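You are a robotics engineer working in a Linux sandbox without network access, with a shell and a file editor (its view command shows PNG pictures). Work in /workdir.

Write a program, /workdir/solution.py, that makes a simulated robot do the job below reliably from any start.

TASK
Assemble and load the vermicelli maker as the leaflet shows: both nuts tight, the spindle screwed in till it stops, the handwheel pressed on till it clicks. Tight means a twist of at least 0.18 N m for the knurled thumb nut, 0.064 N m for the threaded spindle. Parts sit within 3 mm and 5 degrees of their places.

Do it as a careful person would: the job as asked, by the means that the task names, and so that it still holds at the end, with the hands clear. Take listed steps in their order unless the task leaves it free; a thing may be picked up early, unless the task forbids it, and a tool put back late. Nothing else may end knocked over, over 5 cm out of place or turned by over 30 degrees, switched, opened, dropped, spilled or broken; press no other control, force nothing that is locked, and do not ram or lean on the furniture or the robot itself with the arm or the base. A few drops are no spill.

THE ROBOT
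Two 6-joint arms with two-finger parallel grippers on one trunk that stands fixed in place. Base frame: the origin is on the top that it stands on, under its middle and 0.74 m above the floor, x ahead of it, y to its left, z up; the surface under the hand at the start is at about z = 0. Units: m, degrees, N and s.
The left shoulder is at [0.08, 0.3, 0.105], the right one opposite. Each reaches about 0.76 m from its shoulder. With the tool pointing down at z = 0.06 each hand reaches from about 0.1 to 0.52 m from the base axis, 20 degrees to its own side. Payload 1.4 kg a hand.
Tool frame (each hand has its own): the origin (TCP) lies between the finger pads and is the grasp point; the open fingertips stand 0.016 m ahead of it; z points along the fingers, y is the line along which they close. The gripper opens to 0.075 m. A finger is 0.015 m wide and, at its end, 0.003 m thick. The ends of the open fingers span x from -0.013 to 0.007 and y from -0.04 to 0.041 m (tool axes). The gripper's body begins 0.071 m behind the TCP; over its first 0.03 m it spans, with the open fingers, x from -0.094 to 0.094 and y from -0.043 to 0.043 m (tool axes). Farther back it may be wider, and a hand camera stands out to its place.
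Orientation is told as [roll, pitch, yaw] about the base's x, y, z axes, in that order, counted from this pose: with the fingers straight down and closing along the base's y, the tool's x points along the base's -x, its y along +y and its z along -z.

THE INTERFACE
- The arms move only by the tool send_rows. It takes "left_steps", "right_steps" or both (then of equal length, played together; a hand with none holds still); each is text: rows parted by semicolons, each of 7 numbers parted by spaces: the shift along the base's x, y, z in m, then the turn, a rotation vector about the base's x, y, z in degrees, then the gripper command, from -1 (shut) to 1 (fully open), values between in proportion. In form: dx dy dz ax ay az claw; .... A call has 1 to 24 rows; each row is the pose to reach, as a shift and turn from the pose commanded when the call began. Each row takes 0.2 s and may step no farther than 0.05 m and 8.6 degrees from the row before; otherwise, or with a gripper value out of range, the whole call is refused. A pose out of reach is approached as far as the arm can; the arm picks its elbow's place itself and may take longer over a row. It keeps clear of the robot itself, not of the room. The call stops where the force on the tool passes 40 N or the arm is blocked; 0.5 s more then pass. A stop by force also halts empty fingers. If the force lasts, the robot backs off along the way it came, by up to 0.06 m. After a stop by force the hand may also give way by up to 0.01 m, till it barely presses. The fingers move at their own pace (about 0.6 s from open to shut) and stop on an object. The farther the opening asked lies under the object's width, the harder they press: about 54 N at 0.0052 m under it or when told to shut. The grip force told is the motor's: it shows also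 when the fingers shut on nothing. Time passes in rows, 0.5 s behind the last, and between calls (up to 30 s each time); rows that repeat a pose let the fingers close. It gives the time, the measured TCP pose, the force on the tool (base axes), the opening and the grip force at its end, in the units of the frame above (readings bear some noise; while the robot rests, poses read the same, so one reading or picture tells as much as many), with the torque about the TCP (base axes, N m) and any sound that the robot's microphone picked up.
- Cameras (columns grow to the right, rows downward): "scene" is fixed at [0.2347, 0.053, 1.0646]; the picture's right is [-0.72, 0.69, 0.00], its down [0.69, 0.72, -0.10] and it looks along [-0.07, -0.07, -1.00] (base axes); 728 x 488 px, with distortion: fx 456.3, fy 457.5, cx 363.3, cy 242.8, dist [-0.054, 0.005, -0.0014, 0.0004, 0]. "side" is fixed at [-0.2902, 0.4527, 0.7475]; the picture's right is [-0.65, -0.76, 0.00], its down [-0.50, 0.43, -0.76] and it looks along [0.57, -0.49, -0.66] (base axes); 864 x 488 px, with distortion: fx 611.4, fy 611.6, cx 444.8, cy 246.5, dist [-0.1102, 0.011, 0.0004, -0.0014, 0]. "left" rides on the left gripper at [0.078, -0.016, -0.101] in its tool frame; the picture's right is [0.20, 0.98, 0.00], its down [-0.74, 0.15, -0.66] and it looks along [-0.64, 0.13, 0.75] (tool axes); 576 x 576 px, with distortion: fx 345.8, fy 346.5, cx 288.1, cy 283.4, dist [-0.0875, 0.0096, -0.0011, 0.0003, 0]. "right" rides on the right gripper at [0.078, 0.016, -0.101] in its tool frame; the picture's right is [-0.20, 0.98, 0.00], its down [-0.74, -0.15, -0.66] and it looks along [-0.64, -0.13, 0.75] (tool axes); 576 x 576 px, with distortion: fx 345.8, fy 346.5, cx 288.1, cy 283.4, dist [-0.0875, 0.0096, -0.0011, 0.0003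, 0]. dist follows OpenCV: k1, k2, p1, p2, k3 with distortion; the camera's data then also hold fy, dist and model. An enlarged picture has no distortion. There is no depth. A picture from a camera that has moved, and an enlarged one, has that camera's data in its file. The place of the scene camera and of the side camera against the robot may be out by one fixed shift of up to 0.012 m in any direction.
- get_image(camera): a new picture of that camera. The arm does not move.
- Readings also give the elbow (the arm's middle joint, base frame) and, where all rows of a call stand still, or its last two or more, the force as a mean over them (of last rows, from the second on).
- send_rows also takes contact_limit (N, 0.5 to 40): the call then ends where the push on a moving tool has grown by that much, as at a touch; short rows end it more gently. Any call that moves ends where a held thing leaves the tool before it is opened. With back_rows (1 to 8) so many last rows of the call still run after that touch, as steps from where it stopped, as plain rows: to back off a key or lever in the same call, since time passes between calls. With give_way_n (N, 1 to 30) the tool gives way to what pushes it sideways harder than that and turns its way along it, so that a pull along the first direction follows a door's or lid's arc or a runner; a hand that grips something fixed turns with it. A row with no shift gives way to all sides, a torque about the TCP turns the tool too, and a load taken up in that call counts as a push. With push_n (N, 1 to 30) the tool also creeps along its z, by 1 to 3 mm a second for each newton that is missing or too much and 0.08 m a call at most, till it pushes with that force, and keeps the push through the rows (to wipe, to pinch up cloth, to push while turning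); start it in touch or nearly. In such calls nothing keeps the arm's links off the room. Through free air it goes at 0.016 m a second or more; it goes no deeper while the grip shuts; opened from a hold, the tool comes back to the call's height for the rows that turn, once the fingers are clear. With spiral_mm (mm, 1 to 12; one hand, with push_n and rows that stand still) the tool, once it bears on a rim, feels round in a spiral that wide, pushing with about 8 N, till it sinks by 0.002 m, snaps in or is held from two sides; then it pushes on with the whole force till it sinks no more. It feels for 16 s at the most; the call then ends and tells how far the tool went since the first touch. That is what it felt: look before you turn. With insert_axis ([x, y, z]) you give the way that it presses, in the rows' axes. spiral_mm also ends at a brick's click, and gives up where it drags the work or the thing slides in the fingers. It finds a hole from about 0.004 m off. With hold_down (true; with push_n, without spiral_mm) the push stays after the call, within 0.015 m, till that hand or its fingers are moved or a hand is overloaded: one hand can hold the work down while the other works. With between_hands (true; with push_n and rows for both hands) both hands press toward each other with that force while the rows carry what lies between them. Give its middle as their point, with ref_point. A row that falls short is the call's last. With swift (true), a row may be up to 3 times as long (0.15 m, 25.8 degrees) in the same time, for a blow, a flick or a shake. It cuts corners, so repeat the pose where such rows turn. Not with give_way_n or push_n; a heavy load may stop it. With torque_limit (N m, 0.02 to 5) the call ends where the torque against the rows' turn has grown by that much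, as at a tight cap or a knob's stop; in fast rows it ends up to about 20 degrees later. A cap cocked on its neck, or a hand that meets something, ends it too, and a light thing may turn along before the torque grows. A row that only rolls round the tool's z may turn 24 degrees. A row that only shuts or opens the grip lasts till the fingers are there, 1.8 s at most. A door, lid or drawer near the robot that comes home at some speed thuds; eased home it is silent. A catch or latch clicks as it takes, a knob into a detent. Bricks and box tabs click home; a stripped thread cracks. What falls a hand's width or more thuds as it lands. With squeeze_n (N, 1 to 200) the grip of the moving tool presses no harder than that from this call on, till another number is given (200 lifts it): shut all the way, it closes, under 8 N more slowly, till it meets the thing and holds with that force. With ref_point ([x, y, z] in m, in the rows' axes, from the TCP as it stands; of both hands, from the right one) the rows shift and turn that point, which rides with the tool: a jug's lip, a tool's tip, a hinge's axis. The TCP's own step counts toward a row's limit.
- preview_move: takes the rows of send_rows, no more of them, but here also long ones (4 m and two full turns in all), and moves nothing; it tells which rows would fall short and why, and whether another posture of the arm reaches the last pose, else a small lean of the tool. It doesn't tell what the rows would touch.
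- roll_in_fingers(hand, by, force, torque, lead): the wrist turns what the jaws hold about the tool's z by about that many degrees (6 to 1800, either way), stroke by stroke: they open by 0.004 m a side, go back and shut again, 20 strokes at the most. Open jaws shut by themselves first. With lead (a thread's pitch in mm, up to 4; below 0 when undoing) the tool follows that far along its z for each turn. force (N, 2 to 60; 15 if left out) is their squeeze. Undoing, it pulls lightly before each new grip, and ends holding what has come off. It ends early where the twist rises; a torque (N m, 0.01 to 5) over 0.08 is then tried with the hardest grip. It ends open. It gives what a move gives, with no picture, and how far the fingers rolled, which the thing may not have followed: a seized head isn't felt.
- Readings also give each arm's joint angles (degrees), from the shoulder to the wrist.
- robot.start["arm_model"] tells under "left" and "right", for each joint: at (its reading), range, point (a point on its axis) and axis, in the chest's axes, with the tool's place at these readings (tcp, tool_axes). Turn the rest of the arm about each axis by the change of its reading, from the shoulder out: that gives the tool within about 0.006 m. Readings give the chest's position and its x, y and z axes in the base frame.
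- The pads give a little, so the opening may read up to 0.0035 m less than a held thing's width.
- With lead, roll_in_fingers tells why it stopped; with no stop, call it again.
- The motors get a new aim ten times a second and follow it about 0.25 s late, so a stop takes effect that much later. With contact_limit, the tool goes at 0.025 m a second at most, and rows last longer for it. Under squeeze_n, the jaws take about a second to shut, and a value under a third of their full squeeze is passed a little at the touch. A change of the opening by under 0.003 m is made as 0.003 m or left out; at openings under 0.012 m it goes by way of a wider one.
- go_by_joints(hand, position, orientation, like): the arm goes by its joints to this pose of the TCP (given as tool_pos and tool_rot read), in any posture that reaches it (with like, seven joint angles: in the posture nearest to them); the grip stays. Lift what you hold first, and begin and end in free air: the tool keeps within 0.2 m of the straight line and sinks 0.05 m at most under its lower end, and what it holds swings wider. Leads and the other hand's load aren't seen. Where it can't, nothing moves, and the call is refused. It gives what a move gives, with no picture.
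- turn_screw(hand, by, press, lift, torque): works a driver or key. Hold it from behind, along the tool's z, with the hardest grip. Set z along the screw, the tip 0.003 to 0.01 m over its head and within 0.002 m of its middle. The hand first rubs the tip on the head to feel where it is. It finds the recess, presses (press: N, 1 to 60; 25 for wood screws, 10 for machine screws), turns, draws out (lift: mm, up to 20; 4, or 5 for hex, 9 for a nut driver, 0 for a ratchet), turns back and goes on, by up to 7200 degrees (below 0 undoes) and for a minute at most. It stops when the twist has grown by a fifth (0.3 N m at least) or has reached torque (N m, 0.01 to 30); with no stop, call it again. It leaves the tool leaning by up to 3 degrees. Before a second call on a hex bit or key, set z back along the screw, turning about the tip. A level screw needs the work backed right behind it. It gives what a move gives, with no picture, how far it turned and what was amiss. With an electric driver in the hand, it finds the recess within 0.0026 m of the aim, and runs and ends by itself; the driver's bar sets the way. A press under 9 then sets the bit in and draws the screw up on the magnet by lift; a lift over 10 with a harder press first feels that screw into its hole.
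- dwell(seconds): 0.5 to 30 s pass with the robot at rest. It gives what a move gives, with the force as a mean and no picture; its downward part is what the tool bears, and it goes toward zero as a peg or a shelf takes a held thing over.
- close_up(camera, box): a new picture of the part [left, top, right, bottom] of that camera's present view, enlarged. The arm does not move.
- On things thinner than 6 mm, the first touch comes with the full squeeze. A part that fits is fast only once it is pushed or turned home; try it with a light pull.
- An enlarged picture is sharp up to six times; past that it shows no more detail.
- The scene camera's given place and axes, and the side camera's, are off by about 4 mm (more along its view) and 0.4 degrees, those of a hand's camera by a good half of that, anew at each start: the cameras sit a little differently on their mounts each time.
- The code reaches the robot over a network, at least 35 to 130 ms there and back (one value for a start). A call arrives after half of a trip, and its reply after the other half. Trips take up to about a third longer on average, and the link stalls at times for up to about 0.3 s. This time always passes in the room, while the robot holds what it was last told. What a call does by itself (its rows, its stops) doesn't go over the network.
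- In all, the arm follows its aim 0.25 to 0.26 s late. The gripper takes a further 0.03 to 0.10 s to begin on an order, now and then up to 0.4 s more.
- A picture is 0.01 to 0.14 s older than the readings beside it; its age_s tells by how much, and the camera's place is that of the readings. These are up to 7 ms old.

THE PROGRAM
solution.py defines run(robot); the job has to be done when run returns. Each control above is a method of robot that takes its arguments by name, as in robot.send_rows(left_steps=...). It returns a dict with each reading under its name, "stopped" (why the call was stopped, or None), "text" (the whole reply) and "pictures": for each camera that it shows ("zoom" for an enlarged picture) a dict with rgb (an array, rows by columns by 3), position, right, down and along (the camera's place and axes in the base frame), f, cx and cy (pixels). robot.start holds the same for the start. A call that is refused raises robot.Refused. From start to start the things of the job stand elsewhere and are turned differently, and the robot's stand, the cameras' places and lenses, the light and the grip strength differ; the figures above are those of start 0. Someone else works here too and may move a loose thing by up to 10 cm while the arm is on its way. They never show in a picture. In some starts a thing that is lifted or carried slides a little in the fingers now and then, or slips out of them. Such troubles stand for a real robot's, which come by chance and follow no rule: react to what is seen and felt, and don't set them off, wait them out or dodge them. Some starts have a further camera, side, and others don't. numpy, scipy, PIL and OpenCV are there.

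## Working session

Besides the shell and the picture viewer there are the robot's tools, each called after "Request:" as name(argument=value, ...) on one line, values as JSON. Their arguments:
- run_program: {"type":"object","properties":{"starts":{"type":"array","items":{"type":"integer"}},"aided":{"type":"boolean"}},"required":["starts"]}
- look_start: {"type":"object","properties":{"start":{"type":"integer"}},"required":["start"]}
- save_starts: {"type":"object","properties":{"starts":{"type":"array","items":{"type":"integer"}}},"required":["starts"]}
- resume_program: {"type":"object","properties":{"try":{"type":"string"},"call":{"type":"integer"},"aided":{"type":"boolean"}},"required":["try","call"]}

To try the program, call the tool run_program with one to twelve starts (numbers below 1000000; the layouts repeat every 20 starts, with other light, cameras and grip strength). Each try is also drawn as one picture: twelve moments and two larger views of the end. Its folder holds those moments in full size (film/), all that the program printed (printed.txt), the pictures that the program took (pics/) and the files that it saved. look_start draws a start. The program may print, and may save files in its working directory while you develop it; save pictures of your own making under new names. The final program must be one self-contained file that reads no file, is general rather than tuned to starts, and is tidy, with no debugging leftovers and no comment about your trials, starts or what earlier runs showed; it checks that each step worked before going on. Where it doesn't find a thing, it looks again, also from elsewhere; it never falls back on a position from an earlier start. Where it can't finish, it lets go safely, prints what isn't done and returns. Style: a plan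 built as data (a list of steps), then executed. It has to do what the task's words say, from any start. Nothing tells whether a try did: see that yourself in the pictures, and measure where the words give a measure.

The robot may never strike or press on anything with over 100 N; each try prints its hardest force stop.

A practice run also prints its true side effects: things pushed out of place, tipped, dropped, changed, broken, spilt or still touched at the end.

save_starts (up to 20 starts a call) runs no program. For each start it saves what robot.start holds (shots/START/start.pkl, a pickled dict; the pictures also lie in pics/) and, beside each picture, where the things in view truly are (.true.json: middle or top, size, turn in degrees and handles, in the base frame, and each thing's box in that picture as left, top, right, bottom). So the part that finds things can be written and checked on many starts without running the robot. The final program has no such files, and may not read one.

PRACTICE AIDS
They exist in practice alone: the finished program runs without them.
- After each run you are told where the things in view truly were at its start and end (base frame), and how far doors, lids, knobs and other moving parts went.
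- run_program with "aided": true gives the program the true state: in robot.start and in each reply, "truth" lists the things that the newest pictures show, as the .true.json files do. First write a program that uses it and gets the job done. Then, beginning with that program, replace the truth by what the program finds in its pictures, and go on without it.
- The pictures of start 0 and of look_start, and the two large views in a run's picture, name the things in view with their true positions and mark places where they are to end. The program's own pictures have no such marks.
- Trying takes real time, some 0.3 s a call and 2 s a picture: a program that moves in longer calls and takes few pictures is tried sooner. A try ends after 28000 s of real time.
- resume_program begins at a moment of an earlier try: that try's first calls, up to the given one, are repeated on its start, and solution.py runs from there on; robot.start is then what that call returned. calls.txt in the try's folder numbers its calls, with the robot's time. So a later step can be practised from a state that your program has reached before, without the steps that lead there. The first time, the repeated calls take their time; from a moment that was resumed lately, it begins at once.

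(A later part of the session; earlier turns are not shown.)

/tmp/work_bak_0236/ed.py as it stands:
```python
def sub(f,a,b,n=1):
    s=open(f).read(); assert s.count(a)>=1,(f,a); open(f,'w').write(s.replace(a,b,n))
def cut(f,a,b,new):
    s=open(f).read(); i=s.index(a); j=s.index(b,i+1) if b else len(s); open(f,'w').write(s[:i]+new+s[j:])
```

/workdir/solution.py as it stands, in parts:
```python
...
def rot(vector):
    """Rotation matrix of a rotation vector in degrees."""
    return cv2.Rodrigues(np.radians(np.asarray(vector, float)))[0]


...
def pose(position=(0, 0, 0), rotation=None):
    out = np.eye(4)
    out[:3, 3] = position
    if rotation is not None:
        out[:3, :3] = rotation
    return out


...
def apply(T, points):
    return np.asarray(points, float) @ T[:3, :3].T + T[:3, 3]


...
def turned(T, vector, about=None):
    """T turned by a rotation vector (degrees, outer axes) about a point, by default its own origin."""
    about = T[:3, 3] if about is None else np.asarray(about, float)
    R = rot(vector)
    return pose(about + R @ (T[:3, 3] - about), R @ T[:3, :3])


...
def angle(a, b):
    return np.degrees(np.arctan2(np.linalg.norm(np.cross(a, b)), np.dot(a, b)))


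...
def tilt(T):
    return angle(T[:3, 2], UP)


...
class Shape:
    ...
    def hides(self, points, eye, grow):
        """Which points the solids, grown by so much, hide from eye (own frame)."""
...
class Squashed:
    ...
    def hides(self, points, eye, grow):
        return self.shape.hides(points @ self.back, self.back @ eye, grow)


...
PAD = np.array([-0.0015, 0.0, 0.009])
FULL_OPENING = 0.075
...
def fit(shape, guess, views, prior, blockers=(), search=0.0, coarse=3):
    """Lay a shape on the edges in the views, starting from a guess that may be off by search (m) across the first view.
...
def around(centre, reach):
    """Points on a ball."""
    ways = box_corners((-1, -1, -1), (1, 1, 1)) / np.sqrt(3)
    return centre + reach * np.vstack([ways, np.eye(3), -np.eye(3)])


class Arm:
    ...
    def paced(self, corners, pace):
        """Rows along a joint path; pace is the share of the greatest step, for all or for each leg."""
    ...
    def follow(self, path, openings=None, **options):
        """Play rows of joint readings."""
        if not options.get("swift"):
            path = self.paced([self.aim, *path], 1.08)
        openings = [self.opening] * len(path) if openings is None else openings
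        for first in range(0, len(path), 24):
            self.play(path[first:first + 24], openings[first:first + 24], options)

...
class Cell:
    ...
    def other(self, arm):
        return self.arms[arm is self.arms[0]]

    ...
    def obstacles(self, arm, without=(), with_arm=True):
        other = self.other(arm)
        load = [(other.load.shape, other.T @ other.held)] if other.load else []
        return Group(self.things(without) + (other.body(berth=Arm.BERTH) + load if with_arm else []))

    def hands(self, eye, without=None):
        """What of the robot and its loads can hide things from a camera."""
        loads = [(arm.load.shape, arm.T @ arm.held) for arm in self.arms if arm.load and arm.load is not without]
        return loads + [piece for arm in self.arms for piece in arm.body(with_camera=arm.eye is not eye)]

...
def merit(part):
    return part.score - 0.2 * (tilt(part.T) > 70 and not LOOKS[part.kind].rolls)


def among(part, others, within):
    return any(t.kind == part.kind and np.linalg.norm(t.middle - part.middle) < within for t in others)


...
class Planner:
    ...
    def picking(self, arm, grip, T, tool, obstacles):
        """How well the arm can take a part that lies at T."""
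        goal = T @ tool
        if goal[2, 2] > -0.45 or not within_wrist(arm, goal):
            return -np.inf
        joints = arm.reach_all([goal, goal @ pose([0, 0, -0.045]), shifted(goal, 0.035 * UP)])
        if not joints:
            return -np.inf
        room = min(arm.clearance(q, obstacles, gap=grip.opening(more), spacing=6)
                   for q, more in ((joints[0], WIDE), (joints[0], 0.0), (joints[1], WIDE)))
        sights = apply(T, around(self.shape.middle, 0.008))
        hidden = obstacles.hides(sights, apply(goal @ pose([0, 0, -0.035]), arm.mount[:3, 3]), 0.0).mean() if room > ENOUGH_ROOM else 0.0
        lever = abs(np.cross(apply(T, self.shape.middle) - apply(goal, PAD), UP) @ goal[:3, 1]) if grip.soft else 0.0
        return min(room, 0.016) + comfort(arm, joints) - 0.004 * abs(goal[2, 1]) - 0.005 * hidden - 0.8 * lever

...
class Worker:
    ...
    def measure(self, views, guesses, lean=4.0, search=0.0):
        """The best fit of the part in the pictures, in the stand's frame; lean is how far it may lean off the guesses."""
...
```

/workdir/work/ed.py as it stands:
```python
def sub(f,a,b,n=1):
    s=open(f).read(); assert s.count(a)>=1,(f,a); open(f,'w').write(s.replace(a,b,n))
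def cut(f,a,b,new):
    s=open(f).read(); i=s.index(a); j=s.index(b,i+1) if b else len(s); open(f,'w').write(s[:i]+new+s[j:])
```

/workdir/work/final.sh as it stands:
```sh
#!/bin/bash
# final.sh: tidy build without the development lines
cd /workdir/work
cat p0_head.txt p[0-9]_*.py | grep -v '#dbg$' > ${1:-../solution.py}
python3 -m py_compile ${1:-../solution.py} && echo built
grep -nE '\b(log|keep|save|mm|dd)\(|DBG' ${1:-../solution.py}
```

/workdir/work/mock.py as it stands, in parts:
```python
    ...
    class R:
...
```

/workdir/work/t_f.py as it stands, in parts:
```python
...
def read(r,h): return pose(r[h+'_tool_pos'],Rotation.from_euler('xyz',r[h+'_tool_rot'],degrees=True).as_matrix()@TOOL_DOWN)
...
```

```bash
cd /workdir/work; cat p1_geom.py p4_view.py | grep -v '#dbg$'; sed -n '75,120p' p5_chain.py
```

```text
import contextlib
import functools
import itertools
import re
from collections import Counter
from dataclasses import dataclass

import cv2
import numpy as np
from scipy.linalg import block_diag
from scipy.optimize import least_squares
from scipy.spatial import ConvexHull
from scipy.spatial.transform import Rotation

UP = np.array([0.0, 0.0, 1.0])
TOOL_DOWN = np.diag([-1.0, 1.0, -1.0])


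# ---------------------------------------------------------------- poses

def unit(v):
    v = np.asarray(v, float)
    return v / max(np.linalg.norm(v), 1e-12)


def rot(vector):
    """Rotation matrix of a rotation vector in degrees."""
    return cv2.Rodrigues(np.radians(np.asarray(vector, float)))[0]


def rotvec(matrix):
    return Rotation.from_matrix(matrix[:3, :3]).as_rotvec(degrees=True)


def pose(position=(0, 0, 0), rotation=None):
    out = np.eye(4)
    out[:3, 3] = position
    if rotation is not None:
        out[:3, :3] = rotation
    return out


def inv(T):
    return pose(-T[:3, :3].T @ T[:3, 3], T[:3, :3].T)


def apply(T, points):
    return np.asarray(points, float) @ T[:3, :3].T + T[:3, 3]


def shifted(T, shift):
    return pose(T[:3, 3] + shift, T[:3, :3])


def turned(T, vector, about=None):
    """T turned by a rotation vector (degrees, outer axes) about a point, by default its own origin."""
    about = T[:3, 3] if about is None else np.asarray(about, float)
    R = rot(vector)
    return pose(about + R @ (T[:3, 3] - about), R @ T[:3, :3])


def swing(a, b):
    """The shortest rotation vector (degrees) that takes direction a to direction b."""
    axis = np.cross(a, b)
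    return unit(axis) * np.degrees(np.arctan2(np.linalg.norm(axis), np.dot(a, b)))


def angle(a, b):
    return np.degrees(np.arctan2(np.linalg.norm(np.cross(a, b)), np.dot(a, b)))


def upright(position, axis=UP):
    return pose(position, rot(swing(UP, unit(axis))))


def leaning(yaw, lean):
    """Tool axes: fingers down, then leaning forward by lean, then heading turned by yaw."""
    return rot([0, 0, yaw]) @ rot([0, -lean, 0]) @ TOOL_DOWN


def wrap(degrees, period=360.0):
    return (degrees + period / 2) % period - period / 2


def difference(a, b):
    """Shift (m) and turn (degrees) that lead from pose b to pose a."""
    return np.r_[a[:3, 3] - b[:3, 3], np.degrees(cv2.Rodrigues(a[:3, :3] @ b[:3, :3].T)[0].ravel())]


def between(a, b, share):
    step = difference(b, a) * share
    return turned(shifted(a, step[:3]), step[3:])


def tilt(T):
    return angle(T[:3, 2], UP)


def heading(direction):
    return np.degrees(np.arctan2(direction[1], direction[0]))


def levelled(T, position):
    """T at another position, with its z axis swung upright."""
    return pose(position, rot(swing(T[:3, 2], UP)) @ T[:3, :3])


def scattered(T, by):
    """T, and T shifted by so much to six sides."""
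    return [T] + [shifted(T, by * rot([0, 0, yaw])[:, 0]) for yaw in range(0, 360, 60)]


def from_segment(points, a, b):
    share = np.clip((points - a) @ (b - a) / np.dot(b - a, b - a), 0, 1)
    return np.linalg.norm(points - a - np.outer(share, b - a), axis=1)


# ---------------------------------------------------------------- pictures and model fitting

SLACK = (0.0003, 0.0003, 0.003)


def camera_pose(picture):
    axes = np.array([picture["right"], picture["down"], picture["along"]], float).T
    return pose(picture["position"], Rotation.from_matrix(axes).as_matrix())


class View:
    """A picture without distortion, and where its camera stood."""

    def __init__(self, picture, place=None):
        self.T = camera_pose(picture) if place is None else place
        self.f, self.centre = float(picture["f"]), np.array([picture["cx"], picture["cy"]], float)
        self.rgb = np.ascontiguousarray(picture["rgb"], np.uint8)
        if picture.get("dist") is not None:
            lens = np.array([[self.f, 0, self.centre[0]], [0, picture.get("fy", self.f), self.centre[1]], [0, 0, 1]])
            ideal = lens.copy()
            ideal[1, 1] = self.f
            self.rgb = cv2.undistort(self.rgb, lens, np.array(picture["dist"], float), None, ideal)
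        self.size = np.array(self.rgb.shape[1::-1])
        self.blurs = {}

    @property
    def eye(self):
        return self.T[:3, 3]

    def project(self, points):
        local = apply(inv(self.T), np.atleast_2d(points))
        return self.centre + self.f * local[:, :2] / np.maximum(local[:, 2:], 1e-3), local[:, 2]

    def on_level(self, pixel, z):
        ray = self.T[:3, :3] @ np.append((np.asarray(pixel) - self.centre) / self.f, 1.0)
        return self.eye + ray * (z - self.eye[2]) / ray[2]

    def inside(self, pixels, margin=3):
        return np.all((pixels >= margin) & (pixels <= self.size - 1 - margin), axis=-1)

    def blurred(self, sigma):
        if sigma not in self.blurs:
            self.blurs[sigma] = cv2.GaussianBlur(self.rgb.astype(np.float32), (0, 0), sigma)
        return self.blurs[sigma]

    def sample(self, pixels, sigma=1.0):
        pixels = np.ascontiguousarray(pixels, np.float32)
        grid = pixels if pixels.ndim == 3 else pixels[None]
        values = cv2.remap(self.blurred(sigma), grid, None, cv2.INTER_LINEAR, borderMode=cv2.BORDER_REPLICATE)
        return values if pixels.ndim == 3 else values[0]


class Outline:
    """The visible edge points of a placed shape in one view: pixels, normals and how they move with the shape."""

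    def __init__(self, shape, T, view, blockers=(), spacing=7.0):
        eye = apply(inv(T), view.eye)
        points, ways = shape.edges(eye, max(spacing * np.linalg.norm(eye) / view.f, 0.0008))
        seen = ~shape.hides(points, eye, -0.0003)
        self.index = np.flatnonzero(seen)
        points, ways = apply(T, points[seen]), ways[seen] @ T[:3, :3].T
        pixels, depth = view.project(points)
        seen = view.inside(pixels) & (depth > 0.02)
        for other, place in blockers:
            back = inv(place)
            seen[seen] = ~other.hides(apply(back, points[seen]), apply(back, view.eye), 0.0003)
        self.index, self.points, self.pixels, depth = self.index[seen], points[seen], pixels[seen], depth[seen]
        along = view.project(self.points + 1e-4 * ways[seen])[0] - self.pixels
        along /= np.linalg.norm(along, axis=1, keepdims=True) + 1e-12
        self.normals = np.c_[-along[:, 1], along[:, 0]]
        slope = -np.sum(self.normals * (self.pixels - view.centre), axis=1)
        pull = (np.c_[view.f * self.normals, slope] / depth[:, None]) @ view.T[:3, :3].T
        self.jacobian = np.c_[pull, np.cross(self.points - T[:3, 3], pull)]
        self.view = view

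    def profiles(self, reach, stride):
        """Edge strength across each point, at offsets from -reach to reach strides."""
        steps = np.arange(-reach - 1, reach + 2) * stride
        across = self.pixels[:, None] + steps[None, :, None] * self.normals[:, None]
        along = 2.0 * stride * np.c_[self.normals[:, 1], -self.normals[:, 0]][:, None]
        colour = sum(self.view.sample(across + k * along, 0.9 * stride) for k in (-1, 0, 1)) / 3
        return np.linalg.norm(colour[:, 2:] - colour[:, :-2], axis=2)

    def match(self, reach, stride):
        """For each point the offset (pixels) to the likeliest edge, and how clear that edge is (0 to 1)."""
        strength = self.profiles(reach + 1, stride)
        before, here, after = strength[:, :-2], strength[:, 1:-1], strength[:, 2:]
        clear = np.where((here >= before) & (here > after), here ** 2 / (here ** 2 + 100.0), 0.0)
        steps = np.arange(-reach, reach + 1)
        best = np.argmax(clear * np.exp(-0.5 * (steps / (0.8 * reach)) ** 2), axis=1)
        row = np.arange(len(best))
        a, b, c = before[row, best], here[row, best], after[row, best]
        fine = np.clip(0.5 * (a - c) / np.minimum(a - 2 * b + c, -1e-6), -0.5, 0.5)
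        return (steps[best] + fine) * stride, clear[row, best]

    def best_shift(self, radius):
        """The shift in pixels, within a radius, that lays the outline on the picture's edges."""
        scale = max(radius / 20.0, 1.5)
        small = cv2.resize(self.view.rgb, None, fx=1 / scale, fy=1 / scale, interpolation=cv2.INTER_AREA)
        reach = int(np.ceil(radius / scale))
        maps = np.pad(edge_maps(small), ((0, 0), (reach + 1, reach + 1), (reach + 1, reach + 1)))
        total = np.zeros((2 * reach + 1, 2 * reach + 1), np.float32)
        cells = np.rint((self.pixels + 0.5) / scale - 0.5).astype(int) + 1
        for (u, v), k in zip(cells, direction_bins(self.normals)):
            total += maps[k, v:v + 2 * reach + 1, u:u + 2 * reach + 1]
        steps = np.arange(-reach, reach + 1)
        total *= 1 - 0.1 * (steps[:, None] ** 2 + steps ** 2) / reach ** 2
        v, u = np.unravel_index(np.argmax(total), total.shape)
        return np.array([steps[u], steps[v]]) * scale


def direction_bins(normals):
    return np.rint(np.arctan2(normals[:, 1], normals[:, 0]) / np.pi * 8).astype(int) % 8


def edge_maps(rgb):
    """For eight directions, how clearly (0 to 1) each pixel lies on an edge across that direction."""
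    image = cv2.GaussianBlur(rgb.astype(np.float32), (0, 0), 0.7)
    gx, gy = cv2.Sobel(image, -1, 1, 0) / 4, cv2.Sobel(image, -1, 0, 1) / 4
    xx, xy, yy = (gx * gx).sum(axis=2), (gx * gy).sum(axis=2), (gy * gy).sum(axis=2)
    maps = []
    for t in np.arange(8) * np.pi / 8:
        power = np.cos(t) ** 2 * xx + 2 * np.cos(t) * np.sin(t) * xy + np.sin(t) ** 2 * yy
        maps.append(power / (xx + yy + 200.0) * (power / (xx + yy + 1e-3)) ** 3)
    return np.array(maps, np.float32)


def stiffness(shift, turn, axes=None):
    """A prior on a pose from its spreads (m, degrees; one number or three along the given axes)."""
    axes = np.eye(3) if axes is None else axes[:3, :3]
    out = np.zeros((6, 6))
    out[:3, :3] = axes @ np.diag(np.ones(3) / np.square(shift)) @ axes.T
    out[3:, 3:] = axes @ np.diag(np.ones(3) / np.square(np.radians(turn))) @ axes.T
    return out


class Fit:
    """A fitted pose, with the share of its outline that lies on edges and the number of points on that outline."""

    def __init__(self, T, score, count):
        self.T, self.score, self.count = T, score, count
        self.evidence = count * (score - 0.35)


def fit(shape, guess, views, prior, blockers=(), search=0.0, coarse=3):
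    """Lay a shape on the edges in the views, starting from a guess that may be off by search (m) across the first view.

    Each of several views may be a little out of place against the others, most of all along its line of sight.
    """
    T, slips = guess.copy(), np.zeros((len(views), 3))
    if search:
        first = Outline(shape, T, views[0], blockers)
        if len(first.pixels) >= 10:
            depth = np.median(views[0].project(first.points)[1])
            shift = first.best_shift(search * views[0].f / depth) * depth / views[0].f
            T = shifted(T, views[0].T[:3, :2] @ shift)
    slack = SLACK if len(views) > 1 else 1e-6
    prior = block_diag(prior, *(stiffness(slack, 1, upright((0, 0, 0), T[:3, 3] - view.eye))[:3, :3] for view in views))
    for stride in [s for s in (4.0, 3.0, 2.0) if s <= coarse for _ in range(3)] + [1.0] * 4:
        outlines = [Outline(shape, shifted(T, slip), view, blockers) for view, slip in zip(views, slips)]
        counts = np.array([len(o.pixels) for o in outlines])
        if counts.sum() < 10:
            return Fit(guess, 0.0, counts.sum())
        offset, clear = np.hstack([o.match(4, stride) for o in outlines if len(o.pixels)])
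        J = np.c_[np.vstack([o.jacobian for o in outlines]), block_diag(*(o.jacobian[:, :3] for o in outlines))]
        away = np.r_[T[:3, 3] - guess[:3, 3], np.radians(rotvec(T[:3, :3] @ guess[:3, :3].T)), slips.ravel()]
        step = np.zeros(len(away))
        for width in (3.0, 2.0, 1.2, 1.0):
            weight = clear / (1 + ((offset - J @ step) / (width * stride)) ** 2) ** 2 / (2.0 * stride) ** 2
            step = np.linalg.solve(J.T @ (weight[:, None] * J) + prior, J.T @ (weight * offset) - prior @ away)
        T, slips = turned(shifted(T, step[:3]), np.degrees(step[3:6])), slips + step[6:].reshape(-1, 3)
    on_edge = clear * np.exp(-0.5 * ((offset - J @ step) / 1.3) ** 2)
    return Fit(T, float(np.average(on_edge, weights=np.repeat(1 / (counts + 40), counts))), counts.sum())


def fit_in_depth(shape, guess, views, prior, blockers, eye, depths):
    """The best of several fits that begin nearer to and farther from an eye."""
    ray = unit(guess[:3, 3] - eye)
    rough = max((fit(shape, shifted(guess, depth * ray), views, prior, blockers) for depth in depths), key=lambda f: f.score)
    return fit(shape, rough.T, views, prior, blockers, coarse=2)
class Errors:
    """How the true tool differs from the read one: joint offsets, flex, play, the tool's seat and the arm's foot."""

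    SPREAD = np.r_[[2.5] * 6, 0.01, 0.15, 0.3, 0.6, 0.6, 0.01, 0.01, 0.01, 0.01, 0.3, 0.3, 0.01,
                   [1.5] * 3, [0.4] * 3, 8.0, 8.0, 2.0, 0.5, 0.5, 0.5]

    def __init__(self, chain, values=None):
        self.chain = chain
        self.values = np.zeros(30) if values is None else values
        self.offset, self.flex, self.play, seat, foot = self.values.reshape(5, 6)
        self.seat = pose(seat[:3] / 1000, rot(seat[3:]))
        self.foot = turned(pose(foot[:3] / 1000), foot[3:], chain.base)

    def bend(self, loads):
        return self.offset + self.flex * loads + self.play * np.tanh(loads / 0.15)

    def true(self, q, loads=None):
        bend = self.bend(self.chain.loads(q) if loads is None else loads)
        return self.foot @ self.chain.forward(q + bend) @ self.seat

    def joints(self, T, seed=None):
        """The joint readings at which the tool truly has this pose, and their distance from the joints' ends."""
        bent, found = self.chain.solve(inv(self.foot) @ T @ inv(self.seat), seed)
        if not found:
            return bent, -90.0
        q = bent - self.bend(self.chain.loads(bent - self.offset))
        return q, self.chain.margin(q)

    def fitted(self, sightings):
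        """The errors that best explain pairs of joint readings and true tool poses."""
        loads = [self.chain.loads(q) for q, _ in sightings]
        scale = np.array([1400.0] * 3 + [5.0] * 3)

        def misses(values):
            errors = Errors(self.chain, values)
            return np.concatenate([scale * difference(T, errors.true(q, load)) for (q, T), load in zip(sightings, loads)]
                                  + [values / self.SPREAD])

        return Errors(self.chain, least_squares(misses, self.values, loss="soft_l1", max_nfev=20).x)
```

```bash
tail -n 9 /tmp/m1.txt; tail -n 5 /tmp/m8.txt; cd /workdir/work; grep -h '#dbg$' p[0-9]_*.py | grep -vE '^\s*(log|keep)\(' | cut -c1-200; awk 'length>130{print FILENAME": "FNR": "length}' /tmp/final.py; cat p2_shape.py | grep -n '"""' | head -30
```

```text
STEP lay spindle
done: lay the spindle
STEP screw spindle
the spindle has stopped turning under 0.40 N m
done: screw the spindle
STEP press handwheel
done: press the handwheel
the vermicelli maker is assembled and loaded
sim time 982 cpu 96
done: screw the spindle
STEP press handwheel
done: press the handwheel
the vermicelli maker is assembled and loaded
sim time 903 cpu 77
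    Fit.each = [round(float(np.mean(x)), 2) if len(x) else 0 for x in np.split(on_edge, np.cumsum(counts)[:-1])] #dbg
            if DBG.get('verbose'): print('     cand', kind, round(float(best[v, u]), 2), mm(Thing(kind, shape, found[-1]).middle), round(tilt(found[-1]))) #dbg
    if DBG.get('verbose'): print('     id', [(round(tilt(f.T)), round(f.score, 2), round(f.evidence)) for f in found]) #dbg
/tmp/final.py: 944: 139
/tmp/final.py: 971: 131
/tmp/final.py: 1395: 136
/tmp/final.py: 1441: 139
/tmp/final.py: 1446: 140
/tmp/final.py: 1518: 139
/tmp/final.py: 1580: 139
/tmp/final.py: 1738: 137
/tmp/final.py: 1853: 137
/tmp/final.py: 1967: 135
/tmp/final.py: 1983: 137
/tmp/final.py: 2213: 147
9:    """A thing as solids (which hide and collide) and the edges that a camera sees of it. Built in mm."""
48:        """A cylinder or tube with all its edges."""
65:        """Points along the edges and outlines as seen from eye, and their directions (own frame)."""
102:        """Which points the solids, grown by so much, hide from eye (own frame)."""
123:        """How far each point is from the solids (own frame; below zero inside, FAR at the most)."""
141:    """Something that is better avoided but gives way to a touch."""
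149:    """The look of a soft shape that is flattened to a share of its width along a direction."""
163:    """Several placed shapes that act as one."""
194:    """Points (m) spread over the faces of convex pieces (mm)."""
```

```bash
cd /workdir/work; cp /tmp/final.py /tmp/final_before.py; python3 - <<'E'
from ed import sub
import glob
def w(a,b):
    fs=[f for f in glob.glob('p[0-9]_*.py') if a in open(f).read()]
    assert len(fs)==1,(a,fs); sub(fs[0],a,b)
for n,l in enumerate(open('/tmp/final.py').read().split('\n'),1):
    if len(l)>130: print(n,l)
E
```

```text
944                     far = next((n for n in range(len(corners) - 1, 1, -1) if all(map(free, self.paced([corners[0], corners[n]], 0.5)))), 1)
971         rows = [[*difference(self.chain.forward(q), origin), 2 * opening / FULL_OPENING - 1] for q, opening in zip(path, openings)]
1395         return sorted(turns, key=lambda R: angle(R[:, 2], guess[:3, 2]))[:None if abs(tilt(guess) - by) > 20 and len(turns) < 17 else 4]
1441         looks = [(arm, (x, -arm.mirror * y), (0, -20, 20)) for x, y in ((0.36, 0.42), (0.38, 0.2), (0.42, 0.0), (0.22, 0.08), (0.22, 0.45))
1446             looks[:0] = [(arm, near[:2], (0, -20, 20)), (arm, inward, (0, -20, 20)), (arm, near[:2], (-50, -35)), (arm, near[:2], (50, 35))]
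1518         found = max((fit(cell.assembly(), T, [top], prior, cell.hands(cell.scene)) for T in [cell.stand, *guesses]), key=lambda f: f.score)
1580                 if sum(p.kind == kind and merit(p) > 0.8 and p.name == kind for p in options) < count and not among(part, examined, 0.006):
1738         hidden = obstacles.hides(sights, apply(goal @ pose([0, 0, -0.035]), arm.mount[:3, 3]), 0.0).mean() if room > ENOUGH_ROOM else 0.0
1853             self.arm.follow(back + [back[-1]] + forth, [self.open] * (len(back) + 1) + [0.0] * len(forth), swift=True, squeeze_n=squeeze)
1967             found = other if other.score > max(found.score + 0.03, 0.65 if angle(other.T[:3, 2], part.T[:3, 2]) > 20 else 0) else found
1983             slid = [fit(self.look, turned(T @ pose([0, 0, -drop]), by * arm.T[:3, 1], apply(arm.T, PAD)), [view], prior, blockers, 0.008)
2213             other = self.measure(views, higher + [turned(higher[-1], by * rot([0, 0, yaw])[:, 0]) for by in (12, 25) for yaw in range(0, 360, 60)])
```

```bash
cd /workdir/work; python3 - <<'E'
from ed import sub
import glob
def w(a,b):
    fs=[f for f in glob.glob('p[0-9]_*.py') if a in open(f).read()]
    assert len(fs)==1,(a,fs); sub(fs[0],a,b)
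w("far = next((n for n in range(len(corners) - 1, 1, -1) if all(map(free, self.paced([corners[0], corners[n]], 0.5)))), 1)",
  "far = next((n for n in range(len(corners) - 1, 1, -1)\n                                if all(map(free, self.paced([corners[0], corners[n]], 0.5)))), 1)")
w("2 * opening / FULL_OPENING - 1] for q, opening in zip(path, openings)]","2 * opening / FULL_OPENING - 1]\n                for q, opening in zip(path, openings)]")
w("        return sorted(turns, key=lambda R: angle(R[:, 2], guess[:3, 2]))[:None if abs(tilt(guess) - by) > 20 and len(turns) < 17 else 4]",
  "        count = None if abs(tilt(guess) - by) > 20 and len(turns) < 17 else 4\n        return sorted(turns, key=lambda R: angle(R[:, 2], guess[:3, 2]))[:count]")
w("""        looks = [(arm, (x, -arm.mirror * y), (0, -20, 20)) for x, y in ((0.36, 0.42), (0.38, 0.2), (0.42, 0.0), (0.22, 0.08), (0.22, 0.45))
                 for arm in arms or cell.arms]""",
  """        stretches = (0.36, 0.42), (0.38, 0.2), (0.42, 0.0), (0.22, 0.08), (0.22, 0.45)
        looks = [(arm, (x, -arm.mirror * y), (0, -20, 20)) for x, y in stretches for arm in arms or cell.arms]""")
w("(arm, inward, (0, -20, 20)), (arm, near[:2], (-50, -35))","(arm, inward, (0, -20, 20)),\n                         (arm, near[:2], (-50, -35))")
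w("cell.hands(cell.scene)) for T in [cell.stand, *guesses]), key=lambda f: f.score)","cell.hands(cell.scene)) for T in [cell.stand, *guesses]),\n                    key=lambda f: f.score)")
w("                if sum(p.kind == kind and merit(p) > 0.8 and p.name == kind for p in options) < count and not among(part, examined, 0.006):",
  "                certain = sum(p.kind == kind and merit(p) > 0.8 and p.name == kind for p in options)\n                if certain < count and not among(part, examined, 0.006):")
w("""        sights = apply(T, around(self.shape.middle, 0.008))
        hidden = obstacles.hides(sights, apply(goal @ pose([0, 0, -0.035]), arm.mount[:3, 3]), 0.0).mean() if room""",
  """        sights, camera = apply(T, around(self.shape.middle, 0.008)), apply(goal @ pose([0, 0, -0.035]), arm.mount[:3, 3])
        hidden = obstacles.hides(sights, camera, 0.0).mean() if room""")
w("            self.arm.follow(back + [back[-1]] + forth, [self.open] * (len(back) + 1) + [0.0] * len(forth), swift=True, squeeze_n=squeeze)",
  "            openings = [self.open] * (len(back) + 1) + [0.0] * len(forth)\n            self.arm.follow(back + [back[-1]] + forth, openings, swift=True, squeeze_n=squeeze)")
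w("            found = other if other.score > max(found.score + 0.03, 0.65 if angle(other.T[:3, 2], part.T[:3, 2]) > 20 else 0) else found",
  "            need = 0.65 if angle(other.T[:3, 2], part.T[:3, 2]) > 20 else 0\n            found = other if other.score > max(found.score + 0.03, need) else found")
w("""            slid = [fit(self.look, turned(T @ pose([0, 0, -drop]), by * arm.T[:3, 1], apply(arm.T, PAD)), [view], prior, blockers, 0.008)
                    for drop in (0, 0.006, 0.012) for by in range(-90, 91, 15)]
""","""            guesses = [turned(T @ pose([0, 0, -drop]), by * arm.T[:3, 1], apply(arm.T, PAD))
                       for drop in (0, 0.006, 0.012) for by in range(-90, 91, 15)]
            slid = [fit(self.look, guess, [view], prior, blockers, 0.008) for guess in guesses]
""")
w("            other = self.measure(views, higher + [turned(higher[-1], by * rot([0, 0, yaw])[:, 0]) for by in (12, 25) for yaw in range(0, 360, 60)])",
  "            askew = [turned(higher[-1], by * rot([0, 0, yaw])[:, 0]) for by in (12, 25) for yaw in range(0, 360, 60)]\n            other = self.measure(views, higher + askew)")
E
./final.sh; diff /tmp/final_before.py ../solution.py | grep '^[<>]' | cut -c1-150; python3 /tmp/unused.py ../solution.py; (timeout 500 python3 mock.py 1 > /tmp/m1.txt 2>&1 & timeout 500 python3 t_det.py > /tmp/det.txt 2>&1; wait); tail -n 2 /tmp/m1.txt; tail -n 8 /tmp/det.txt | cut -c1-200
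```

```text
built
<                     far = next((n for n in range(len(corners) - 1, 1, -1) if all(map(free, self.paced([corners[0], corners[n]], 0.5)))), 1)
>                     far = next((n for n in range(len(corners) - 1, 1, -1)
>                                 if all(map(free, self.paced([corners[0], corners[n]], 0.5)))), 1)
<         rows = [[*difference(self.chain.forward(q), origin), 2 * opening / FULL_OPENING - 1] for q, opening in zip(path, openings)]
>         rows = [[*difference(self.chain.forward(q), origin), 2 * opening / FULL_OPENING - 1]
>                 for q, opening in zip(path, openings)]
<         return sorted(turns, key=lambda R: angle(R[:, 2], guess[:3, 2]))[:None if abs(tilt(guess) - by) > 20 and len(turns) < 17 else 4]
>         count = None if abs(tilt(guess) - by) > 20 and len(turns) < 17 else 4
>         return sorted(turns, key=lambda R: angle(R[:, 2], guess[:3, 2]))[:count]
<         looks = [(arm, (x, -arm.mirror * y), (0, -20, 20)) for x, y in ((0.36, 0.42), (0.38, 0.2), (0.42, 0.0), (0.22, 0.08), (0.22, 0.45))
<                  for arm in arms or cell.arms]
>         stretches = (0.36, 0.42), (0.38, 0.2), (0.42, 0.0), (0.22, 0.08), (0.22, 0.45)
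>         looks = [(arm, (x, -arm.mirror * y), (0, -20, 20)) for x, y in stretches for arm in arms or cell.arms]
<             looks[:0] = [(arm, near[:2], (0, -20, 20)), (arm, inward, (0, -20, 20)), (arm, near[:2], (-50, -35)), (arm, near[:2], (50, 35))]
>             looks[:0] = [(arm, near[:2], (0, -20, 20)), (arm, inward, (0, -20, 20)),
>                          (arm, near[:2], (-50, -35)), (arm, near[:2], (50, 35))]
<         found = max((fit(cell.assembly(), T, [top], prior, cell.hands(cell.scene)) for T in [cell.stand, *guesses]), key=lambda f: f.score)
>         found = max((fit(cell.assembly(), T, [top], prior, cell.hands(cell.scene)) for T in [cell.stand, *guesses]),
>                     key=lambda f: f.score)
<                 if sum(p.kind == kind and merit(p) > 0.8 and p.name == kind for p in options) < count and not among(part, examined, 0.006):
>                 certain = sum(p.kind == kind and merit(p) > 0.8 and p.name == kind for p in options)
>                 if certain < count and not among(part, examined, 0.006):
<         sights = apply(T, around(self.shape.middle, 0.008))
<         hidden = obstacles.hides(sights, apply(goal @ pose([0, 0, -0.035]), arm.mount[:3, 3]), 0.0).mean() if room > ENOUGH_ROOM else 0.0
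>         sights, camera = apply(T, around(self.shape.middle, 0.008)), apply(goal @ pose([0, 0, -0.035]), arm.mount[:3, 3])
>         hidden = obstacles.hides(sights, camera, 0.0).mean() if room > ENOUGH_ROOM else 0.0
<             self.arm.follow(back + [back[-1]] + forth, [self.open] * (len(back) + 1) + [0.0] * len(forth), swift=True, squeeze_n=squeeze)
>             openings = [self.open] * (len(back) + 1) + [0.0] * len(forth)
>             self.arm.follow(back + [back[-1]] + forth, openings, swift=True, squeeze_n=squeeze)
<             found = other if other.score > max(found.score + 0.03, 0.65 if angle(other.T[:3, 2], part.T[:3, 2]) > 20 else 0) else found
>             need = 0.65 if angle(other.T[:3, 2], part.T[:3, 2]) > 20 else 0
>             found = other if other.score > max(found.score + 0.03, need) else found
<             slid = [fit(self.look, turned(T @ pose([0, 0, -drop]), by * arm.T[:3, 1], apply(arm.T, PAD)), [view], prior, blockers, 0.008)
<                     for drop in (0, 0.006, 0.012) for by in range(-90, 91, 15)]
>             guesses = [turned(T @ pose([0, 0, -drop]), by * arm.T[:3, 1], apply(arm.T, PAD))
>                        for drop in (0, 0.006, 0.012) for by in range(-90, 91, 15)]
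>             slid = [fit(self.look, guess, [view], prior, blockers, 0.008) for guess in guesses]
<             other = self.measure(views, higher + [turned(higher[-1], by * rot([0, 0, yaw])[:, 0]) for by in (12, 25) for yaw in range(0, 360, 60)])
>             askew = [turned(higher[-1], by * rot([0, 0, yaw])[:, 0]) for by in (12, 25) for yaw in range(0, 360, 60)]
>             other = self.measure(views, higher + askew)
attrs never read []
longest line 130 lines >130: 0
the vermicelli maker is assembled and loaded
sim time 982 cpu 96
23 28 s 9 missing [] n 16 
28 30 s 9 missing [] n 19 die 0.61 e[0, 1, 1] t15/13
29 28 s 9 missing [] n 18 
30 23 s 8 missing [] n 16 die 0.96 e[1, 0, 4] t8/0 | dough 0.69 e[0, 1, 0] t1/0
33 30 s 9 missing [] n 16 
35 31 s 9 missing [] n 18 die 0.92 e[-1, 1, 4] t8/0 | dough 0.67 e[-2, 1, 1] t91/90
36 30 s 9 missing [] n 19 nut 0.57 e[0, 0, 0] t1/33
39 29 s 9 missing [] n 17 crossbar 0.92 e[-4, -1, 8] t1/0
```

Request:
run_program(starts=[144,146,148,151,152,153,154,157,158,162,181,155])

```text
start 144: the program ran to its end; ended at 1631 s after 750 calls; force stops 0; side effects: none; picture: runs/030_start144/film.png
truly, at the start (base frame, m): brass noodle die middle [0.479, 0.255, 0.014], turned 147.0 degrees; press barrel middle [0.237, 0.105, 0.042], turned 44.0 degrees; roll of rice dough middle [0.346, 0.192, 0.037], turned 141.0 degrees; press piston middle [0.41, 0.08, 0.02], turned -97.0 degrees; press crossbar middle [0.421, -0.188, 0.019], turned -89.0 degrees; knurled thumb nut middle [0.432, -0.365, 0.016], turned 96.0 degrees; knurled thumb nut middle [0.238, -0.244, 0.016], turned 69.0 degrees; threaded spindle middle [0.32, -0.35, 0.055], turned -90.0 degrees; press handwheel middle [0.332, -0.251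, 0.021], turned 14.0 degrees; spindle board middle [0.325, -0.275, 0.019], turned -90.0 degrees; pink napkin middle [0.383, 0.398, 0.019], its own corners [[0.364, 0.342, 0.001], [0.277, 0.374, 0.017], [0.333, 0.443, 0.001], [0.509, 0.348, 0.006]], 26% lying open; barrel board middle [0.329, 0.165, 0.004], turned -92.0 degrees; yellow t-shirt middle [0.391, -0.517, 0.032], its own corners (two of the hem, then the upper outer ends) [[0.289, -0.544, 0.002], [0.378, -0.559, 0.001], [0.464, -0.589, 0.003], [0.353, -0.424, 0.001]], the middle of its top edge [0.487, -0.483, 0.009], 23% lying open; vermicelli maker leaflet middle [0.579, -0.084, 0.133], turned -91.0 degrees; vermicelli maker stand middle [0.26, -0.055, 0.082], turned -90.0 degrees; red gift box left lid wing middle [0.635, -0.188, -0.193], turned to 0.0 degrees (shut 90.0, open 0.0)
truly, at the end (base frame, m): brass noodle die middle [0.26, -0.055, 0.059], turned 98.0 degrees; press barrel middle [0.261, -0.056, 0.088], turned 64.0 degrees; roll of rice dough middle [0.26, -0.054, 0.083], turned 111.0 degrees; press piston middle [0.261, -0.056, 0.124], turned -126.0 degrees; press crossbar middle [0.259, -0.056, 0.149], turned -90.0 degrees; knurled thumb nut middle [0.26, -0.113, 0.159], turned 140.0 degrees; knurled thumb nut middle [0.26, 0.003, 0.159], turned 111.0 degrees; threaded spindle middle [0.259, -0.056, 0.183], turned -21.0 degrees; press handwheel middle [0.259, -0.056, 0.23], turned 26.0 degrees; pink napkin middle [0.383, 0.398, 0.019], its own corners [[0.364, 0.342, 0.001], [0.277, 0.374, 0.017], [0.333, 0.443, 0.001], [0.509, 0.348, 0.006]], 26% lying open; spindle board middle [0.324, -0.275, 0.019], turned -90.0 degrees; yellow t-shirt middle [0.391, -0.517, 0.032], its own corners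 (two of the hem, then the upper outer ends) [[0.289, -0.544, 0.002], [0.378, -0.559, 0.001], [0.464, -0.589, 0.003], [0.353, -0.424, 0.001]], the middle of its top edge [0.487, -0.483, 0.009], 23% lying open; barrel board middle [0.329, 0.165, 0.004], turned -92.0 degrees; vermicelli maker stand middle [0.26, -0.055, 0.082], turned -90.0 degrees
truly, parts that move: red gift box left lid wing turns from 90 (shut) to 0 (open) degrees: 0 at the start, 0 to 0 on the way, 0 at the end; red gift box left front ear turns from 90 (shut) to 0 (open) degrees: -0 at the start, -0 to -0 on the way, -0 at the end; red gift box left side turns from 90 (shut) to 0 (open) degrees: 0 at the start, 0 to 0 on the way, 0 at the end; red gift box left back ear turns from 90 (shut) to 0 (open) degrees: 0 at the start, 0 to 0 on the way, 0 at the end
done: lay the die
lay the barrel: the left arm was stopped: stopped in row 12 (left hand): the held thing left the tool; the commanded pose is now the measured one
done: lay the barrel
lay the dough: the left arm was stopped: stopped in row 6 (left hand): the held thing left the tool; the commanded pose is now the measured one
done: lay the dough
done: lay the piston
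done: lay the crossbar
lay the right nut: the right arm was stopped: stopped in row 7 (right hand): the held thing left the tool; the commanded pose is now the measured one
done: lay the right nut
the right nut has stopped turning under 0.51 N m
done: screw the right nut
done: lay the left nut
the left nut has stopped turning under 0.50 N m
done: screw the left nut
done: lay the spindle
the spindle has stopped turning under 0.26 N m
done: screw the spindle
done: press the handwheel
the vermicelli maker is assembled and loaded

start 146: the program ran to its end; ended at 1516 s after 657 calls; force stops 0; side effects: none; picture: runs/030_start146/film.png
truly, at the start (base frame, m): brass noodle die middle [0.2, 0.122, 0.017], turned 10.0 degrees; press barrel middle [0.184, 0.263, 0.042], turned 37.0 degrees; roll of rice dough middle [0.308, 0.266, 0.037], turned 167.0 degrees; press piston middle [0.327, 0.156, 0.02], turned -119.0 degrees; press crossbar middle [0.379, -0.255, 0.024], turned 94.0 degrees; knurled thumb nut middle [0.176, -0.295, 0.016], turned -74.0 degrees; knurled thumb nut middle [0.231, -0.398, 0.009], turned 3.0 degrees; threaded spindle middle [0.27, -0.35, 0.055], turned -90.0 degrees; press handwheel middle [0.287, -0.214, 0.021], turned 4.0 degrees; pink napkin middle [0.333, 0.398, 0.019], its own corners [[0.314, 0.342, 0.001], [0.227, 0.374, 0.017], [0.283, 0.443, 0.001], [0.459, 0.348, 0.006]], 26% lying open; spindle board middle [0.275, -0.275, 0.019], turned -90.0 degrees; barrel board middle [0.275, 0.165, 0.004], turned -90.0 degrees; vermicelli maker leaflet middle [0.521, -0.126, 0.133], turned -89.0 degrees; yellow t-shirt middle [0.341, -0.517, 0.032], its own corners (two of the hem, then the upper outer ends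) [[0.239, -0.544, 0.002], [0.328, -0.559, 0.001], [0.414, -0.589, 0.003], [0.303, -0.424, 0.001]], the middle of its top edge [0.437, -0.483, 0.009], 23% lying open; vermicelli maker stand middle [0.21, -0.055, 0.082], turned -90.0 degrees
truly, at the end (base frame, m): brass noodle die middle [0.21, -0.056, 0.059], turned 11.0 degrees; press barrel middle [0.211, -0.055, 0.088], turned -54.0 degrees; roll of rice dough middle [0.209, -0.055, 0.083], turned 116.0 degrees; press piston middle [0.21, -0.055, 0.124], turned -159.0 degrees; press crossbar middle [0.209, -0.055, 0.149], turned 90.0 degrees; knurled thumb nut middle [0.21, -0.113, 0.159], turned -13.0 degrees; knurled thumb nut middle [0.21, 0.003, 0.159], turned 65.0 degrees; threaded spindle middle [0.209, -0.055, 0.183], turned -21.0 degrees; press handwheel middle [0.209, -0.055, 0.23], turned 2.0 degrees; pink napkin middle [0.333, 0.398, 0.019], its own corners [[0.314, 0.342, 0.001], [0.227, 0.374, 0.017], [0.283, 0.443, 0.001], [0.459, 0.348, 0.006]], 26% lying open; spindle board middle [0.273, -0.277, 0.019], turned -90.0 degrees; yellow t-shirt middle [0.341, -0.517, 0.032], its own corners (two of the hem, then the upper outer ends) [[0.239, -0.544, 0.002], [0.328, -0.559, 0.001], [0.414, -0.589, 0.003], [0.303, -0.424, 0.001]], the middle of its top edge [0.437, -0.483, 0.009], 23% lying open; barrel board middle [0.275, 0.165, 0.004], turned -90.0 degrees; vermicelli maker stand middle [0.21, -0.055, 0.082], turned -90.0 degrees
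done: lay the die
done: lay the barrel
done: lay the dough
done: lay the piston
done: lay the crossbar
done: lay the right nut
the right nut has stopped turning under 0.53 N m
done: screw the right nut
done: lay the left nut
the left nut has stopped turning under 0.27 N m
done: screw the left nut
done: lay the spindle
the spindle has stopped turning under 0.21 N m
done: screw the spindle
done: press the handwheel
the vermicelli maker is assembled and loaded

start 148: the program ran to its end; ended at 1586 s after 686 calls; force stops 0; side effects: none; picture: runs/030_start148/film.png
truly, at the start (base frame, m): brass noodle die middle [0.478, 0.389, 0.015], turned 20.0 degrees; press barrel middle [0.27, 0.393, 0.04], turned -15.0 degrees; roll of rice dough middle [0.348, 0.309, 0.037], turned -40.0 degrees; press piston middle [0.493, 0.305, 0.02], turned 103.0 degrees; press crossbar middle [0.471, -0.122, 0.022], turned 92.0 degrees; knurled thumb nut middle [0.262, -0.116, 0.016], turned 102.0 degrees; knurled thumb nut middle [0.276, -0.18, 0.016], turned -165.0 degrees; threaded spindle middle [0.368, -0.25, 0.055], turned -90.0 degrees; press handwheel middle [0.381, -0.159, 0.021], turned -147.0 degrees; yellow t-shirt middle [0.441, -0.417, 0.032], its own corners (two of the hem, then the upper outer ends) [[0.339, -0.444, 0.002], [0.428, -0.459, 0.001], [0.514, -0.489, 0.003], [0.403, -0.324, 0.001]], the middle of its top edge [0.537, -0.383, 0.009], 23% lying open; spindle board middle [0.374, -0.175, 0.019], turned -90.0 degrees; pink napkin middle [0.433, 0.498, 0.019], its own corners [[0.414, 0.442, 0.001], [0.327, 0.474, 0.017], [0.383, 0.543, 0.001], [0.559, 0.448, 0.006]], 26% lying open; barrel board middle [0.37, 0.266, 0.004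], turned -90.0 degrees; vermicelli maker stand middle [0.31, 0.045, 0.082], turned -90.0 degrees; vermicelli maker leaflet middle [0.636, 0.079, 0.133], turned -90.0 degrees
truly, at the end (base frame, m): brass noodle die middle [0.31, 0.044, 0.059], turned 54.0 degrees; press barrel middle [0.311, 0.045, 0.088], turned -146.0 degrees; roll of rice dough middle [0.311, 0.044, 0.083], turned -93.0 degrees; press piston middle [0.311, 0.046, 0.124], turned 53.0 degrees; press crossbar middle [0.309, 0.046, 0.149], turned 90.0 degrees; knurled thumb nut middle [0.31, -0.013, 0.159], turned 91.0 degrees; knurled thumb nut middle [0.31, 0.103, 0.159], turned -127.0 degrees; threaded spindle middle [0.309, 0.046, 0.183], turned -42.0 degrees; press handwheel middle [0.309, 0.046, 0.23], turned -124.0 degrees; barrel board middle [0.37, 0.266, 0.004], turned -90.0 degrees; pink napkin middle [0.433, 0.498, 0.019], its own corners [[0.414, 0.442, 0.001], [0.327, 0.474, 0.017], [0.383, 0.543, 0.001], [0.559, 0.448, 0.006]], 26% lying open; yellow t-shirt middle [0.441, -0.417, 0.032], its own corners (two of the hem, then the upper outer ends) [[0.339, -0.444, 0.002], [0.428, -0.459, 0.001], [0.514, -0.489, 0.003], [0.403, -0.324, 0.001]], the middle of its top edge [0.537, -0.383, 0.009], 23% lying open; vermicelli maker stand middle [0.31, 0.045, 0.082], turned -90.0 degrees; spindle board middle [0.373, -0.176, 0.019], turned -91.0 degrees
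done: lay the die
done: lay the barrel
done: lay the dough
done: lay the piston
done: lay the crossbar
done: lay the right nut
the right nut has stopped turning under 0.26 N m
done: screw the right nut
lay the left nut: it is not where it was
done: lay the left nut
the left nut has stopped turning under 0.47 N m
done: screw the left nut
done: lay the spindle
the spindle has stopped turning under 0.34 N m
done: screw the spindle
done: press the handwheel
the vermicelli maker is assembled and loaded

start 151: the program ran to its end; ended at 1492 s after 647 calls; force stops 0; side effects: none; picture: runs/030_start151/film.png
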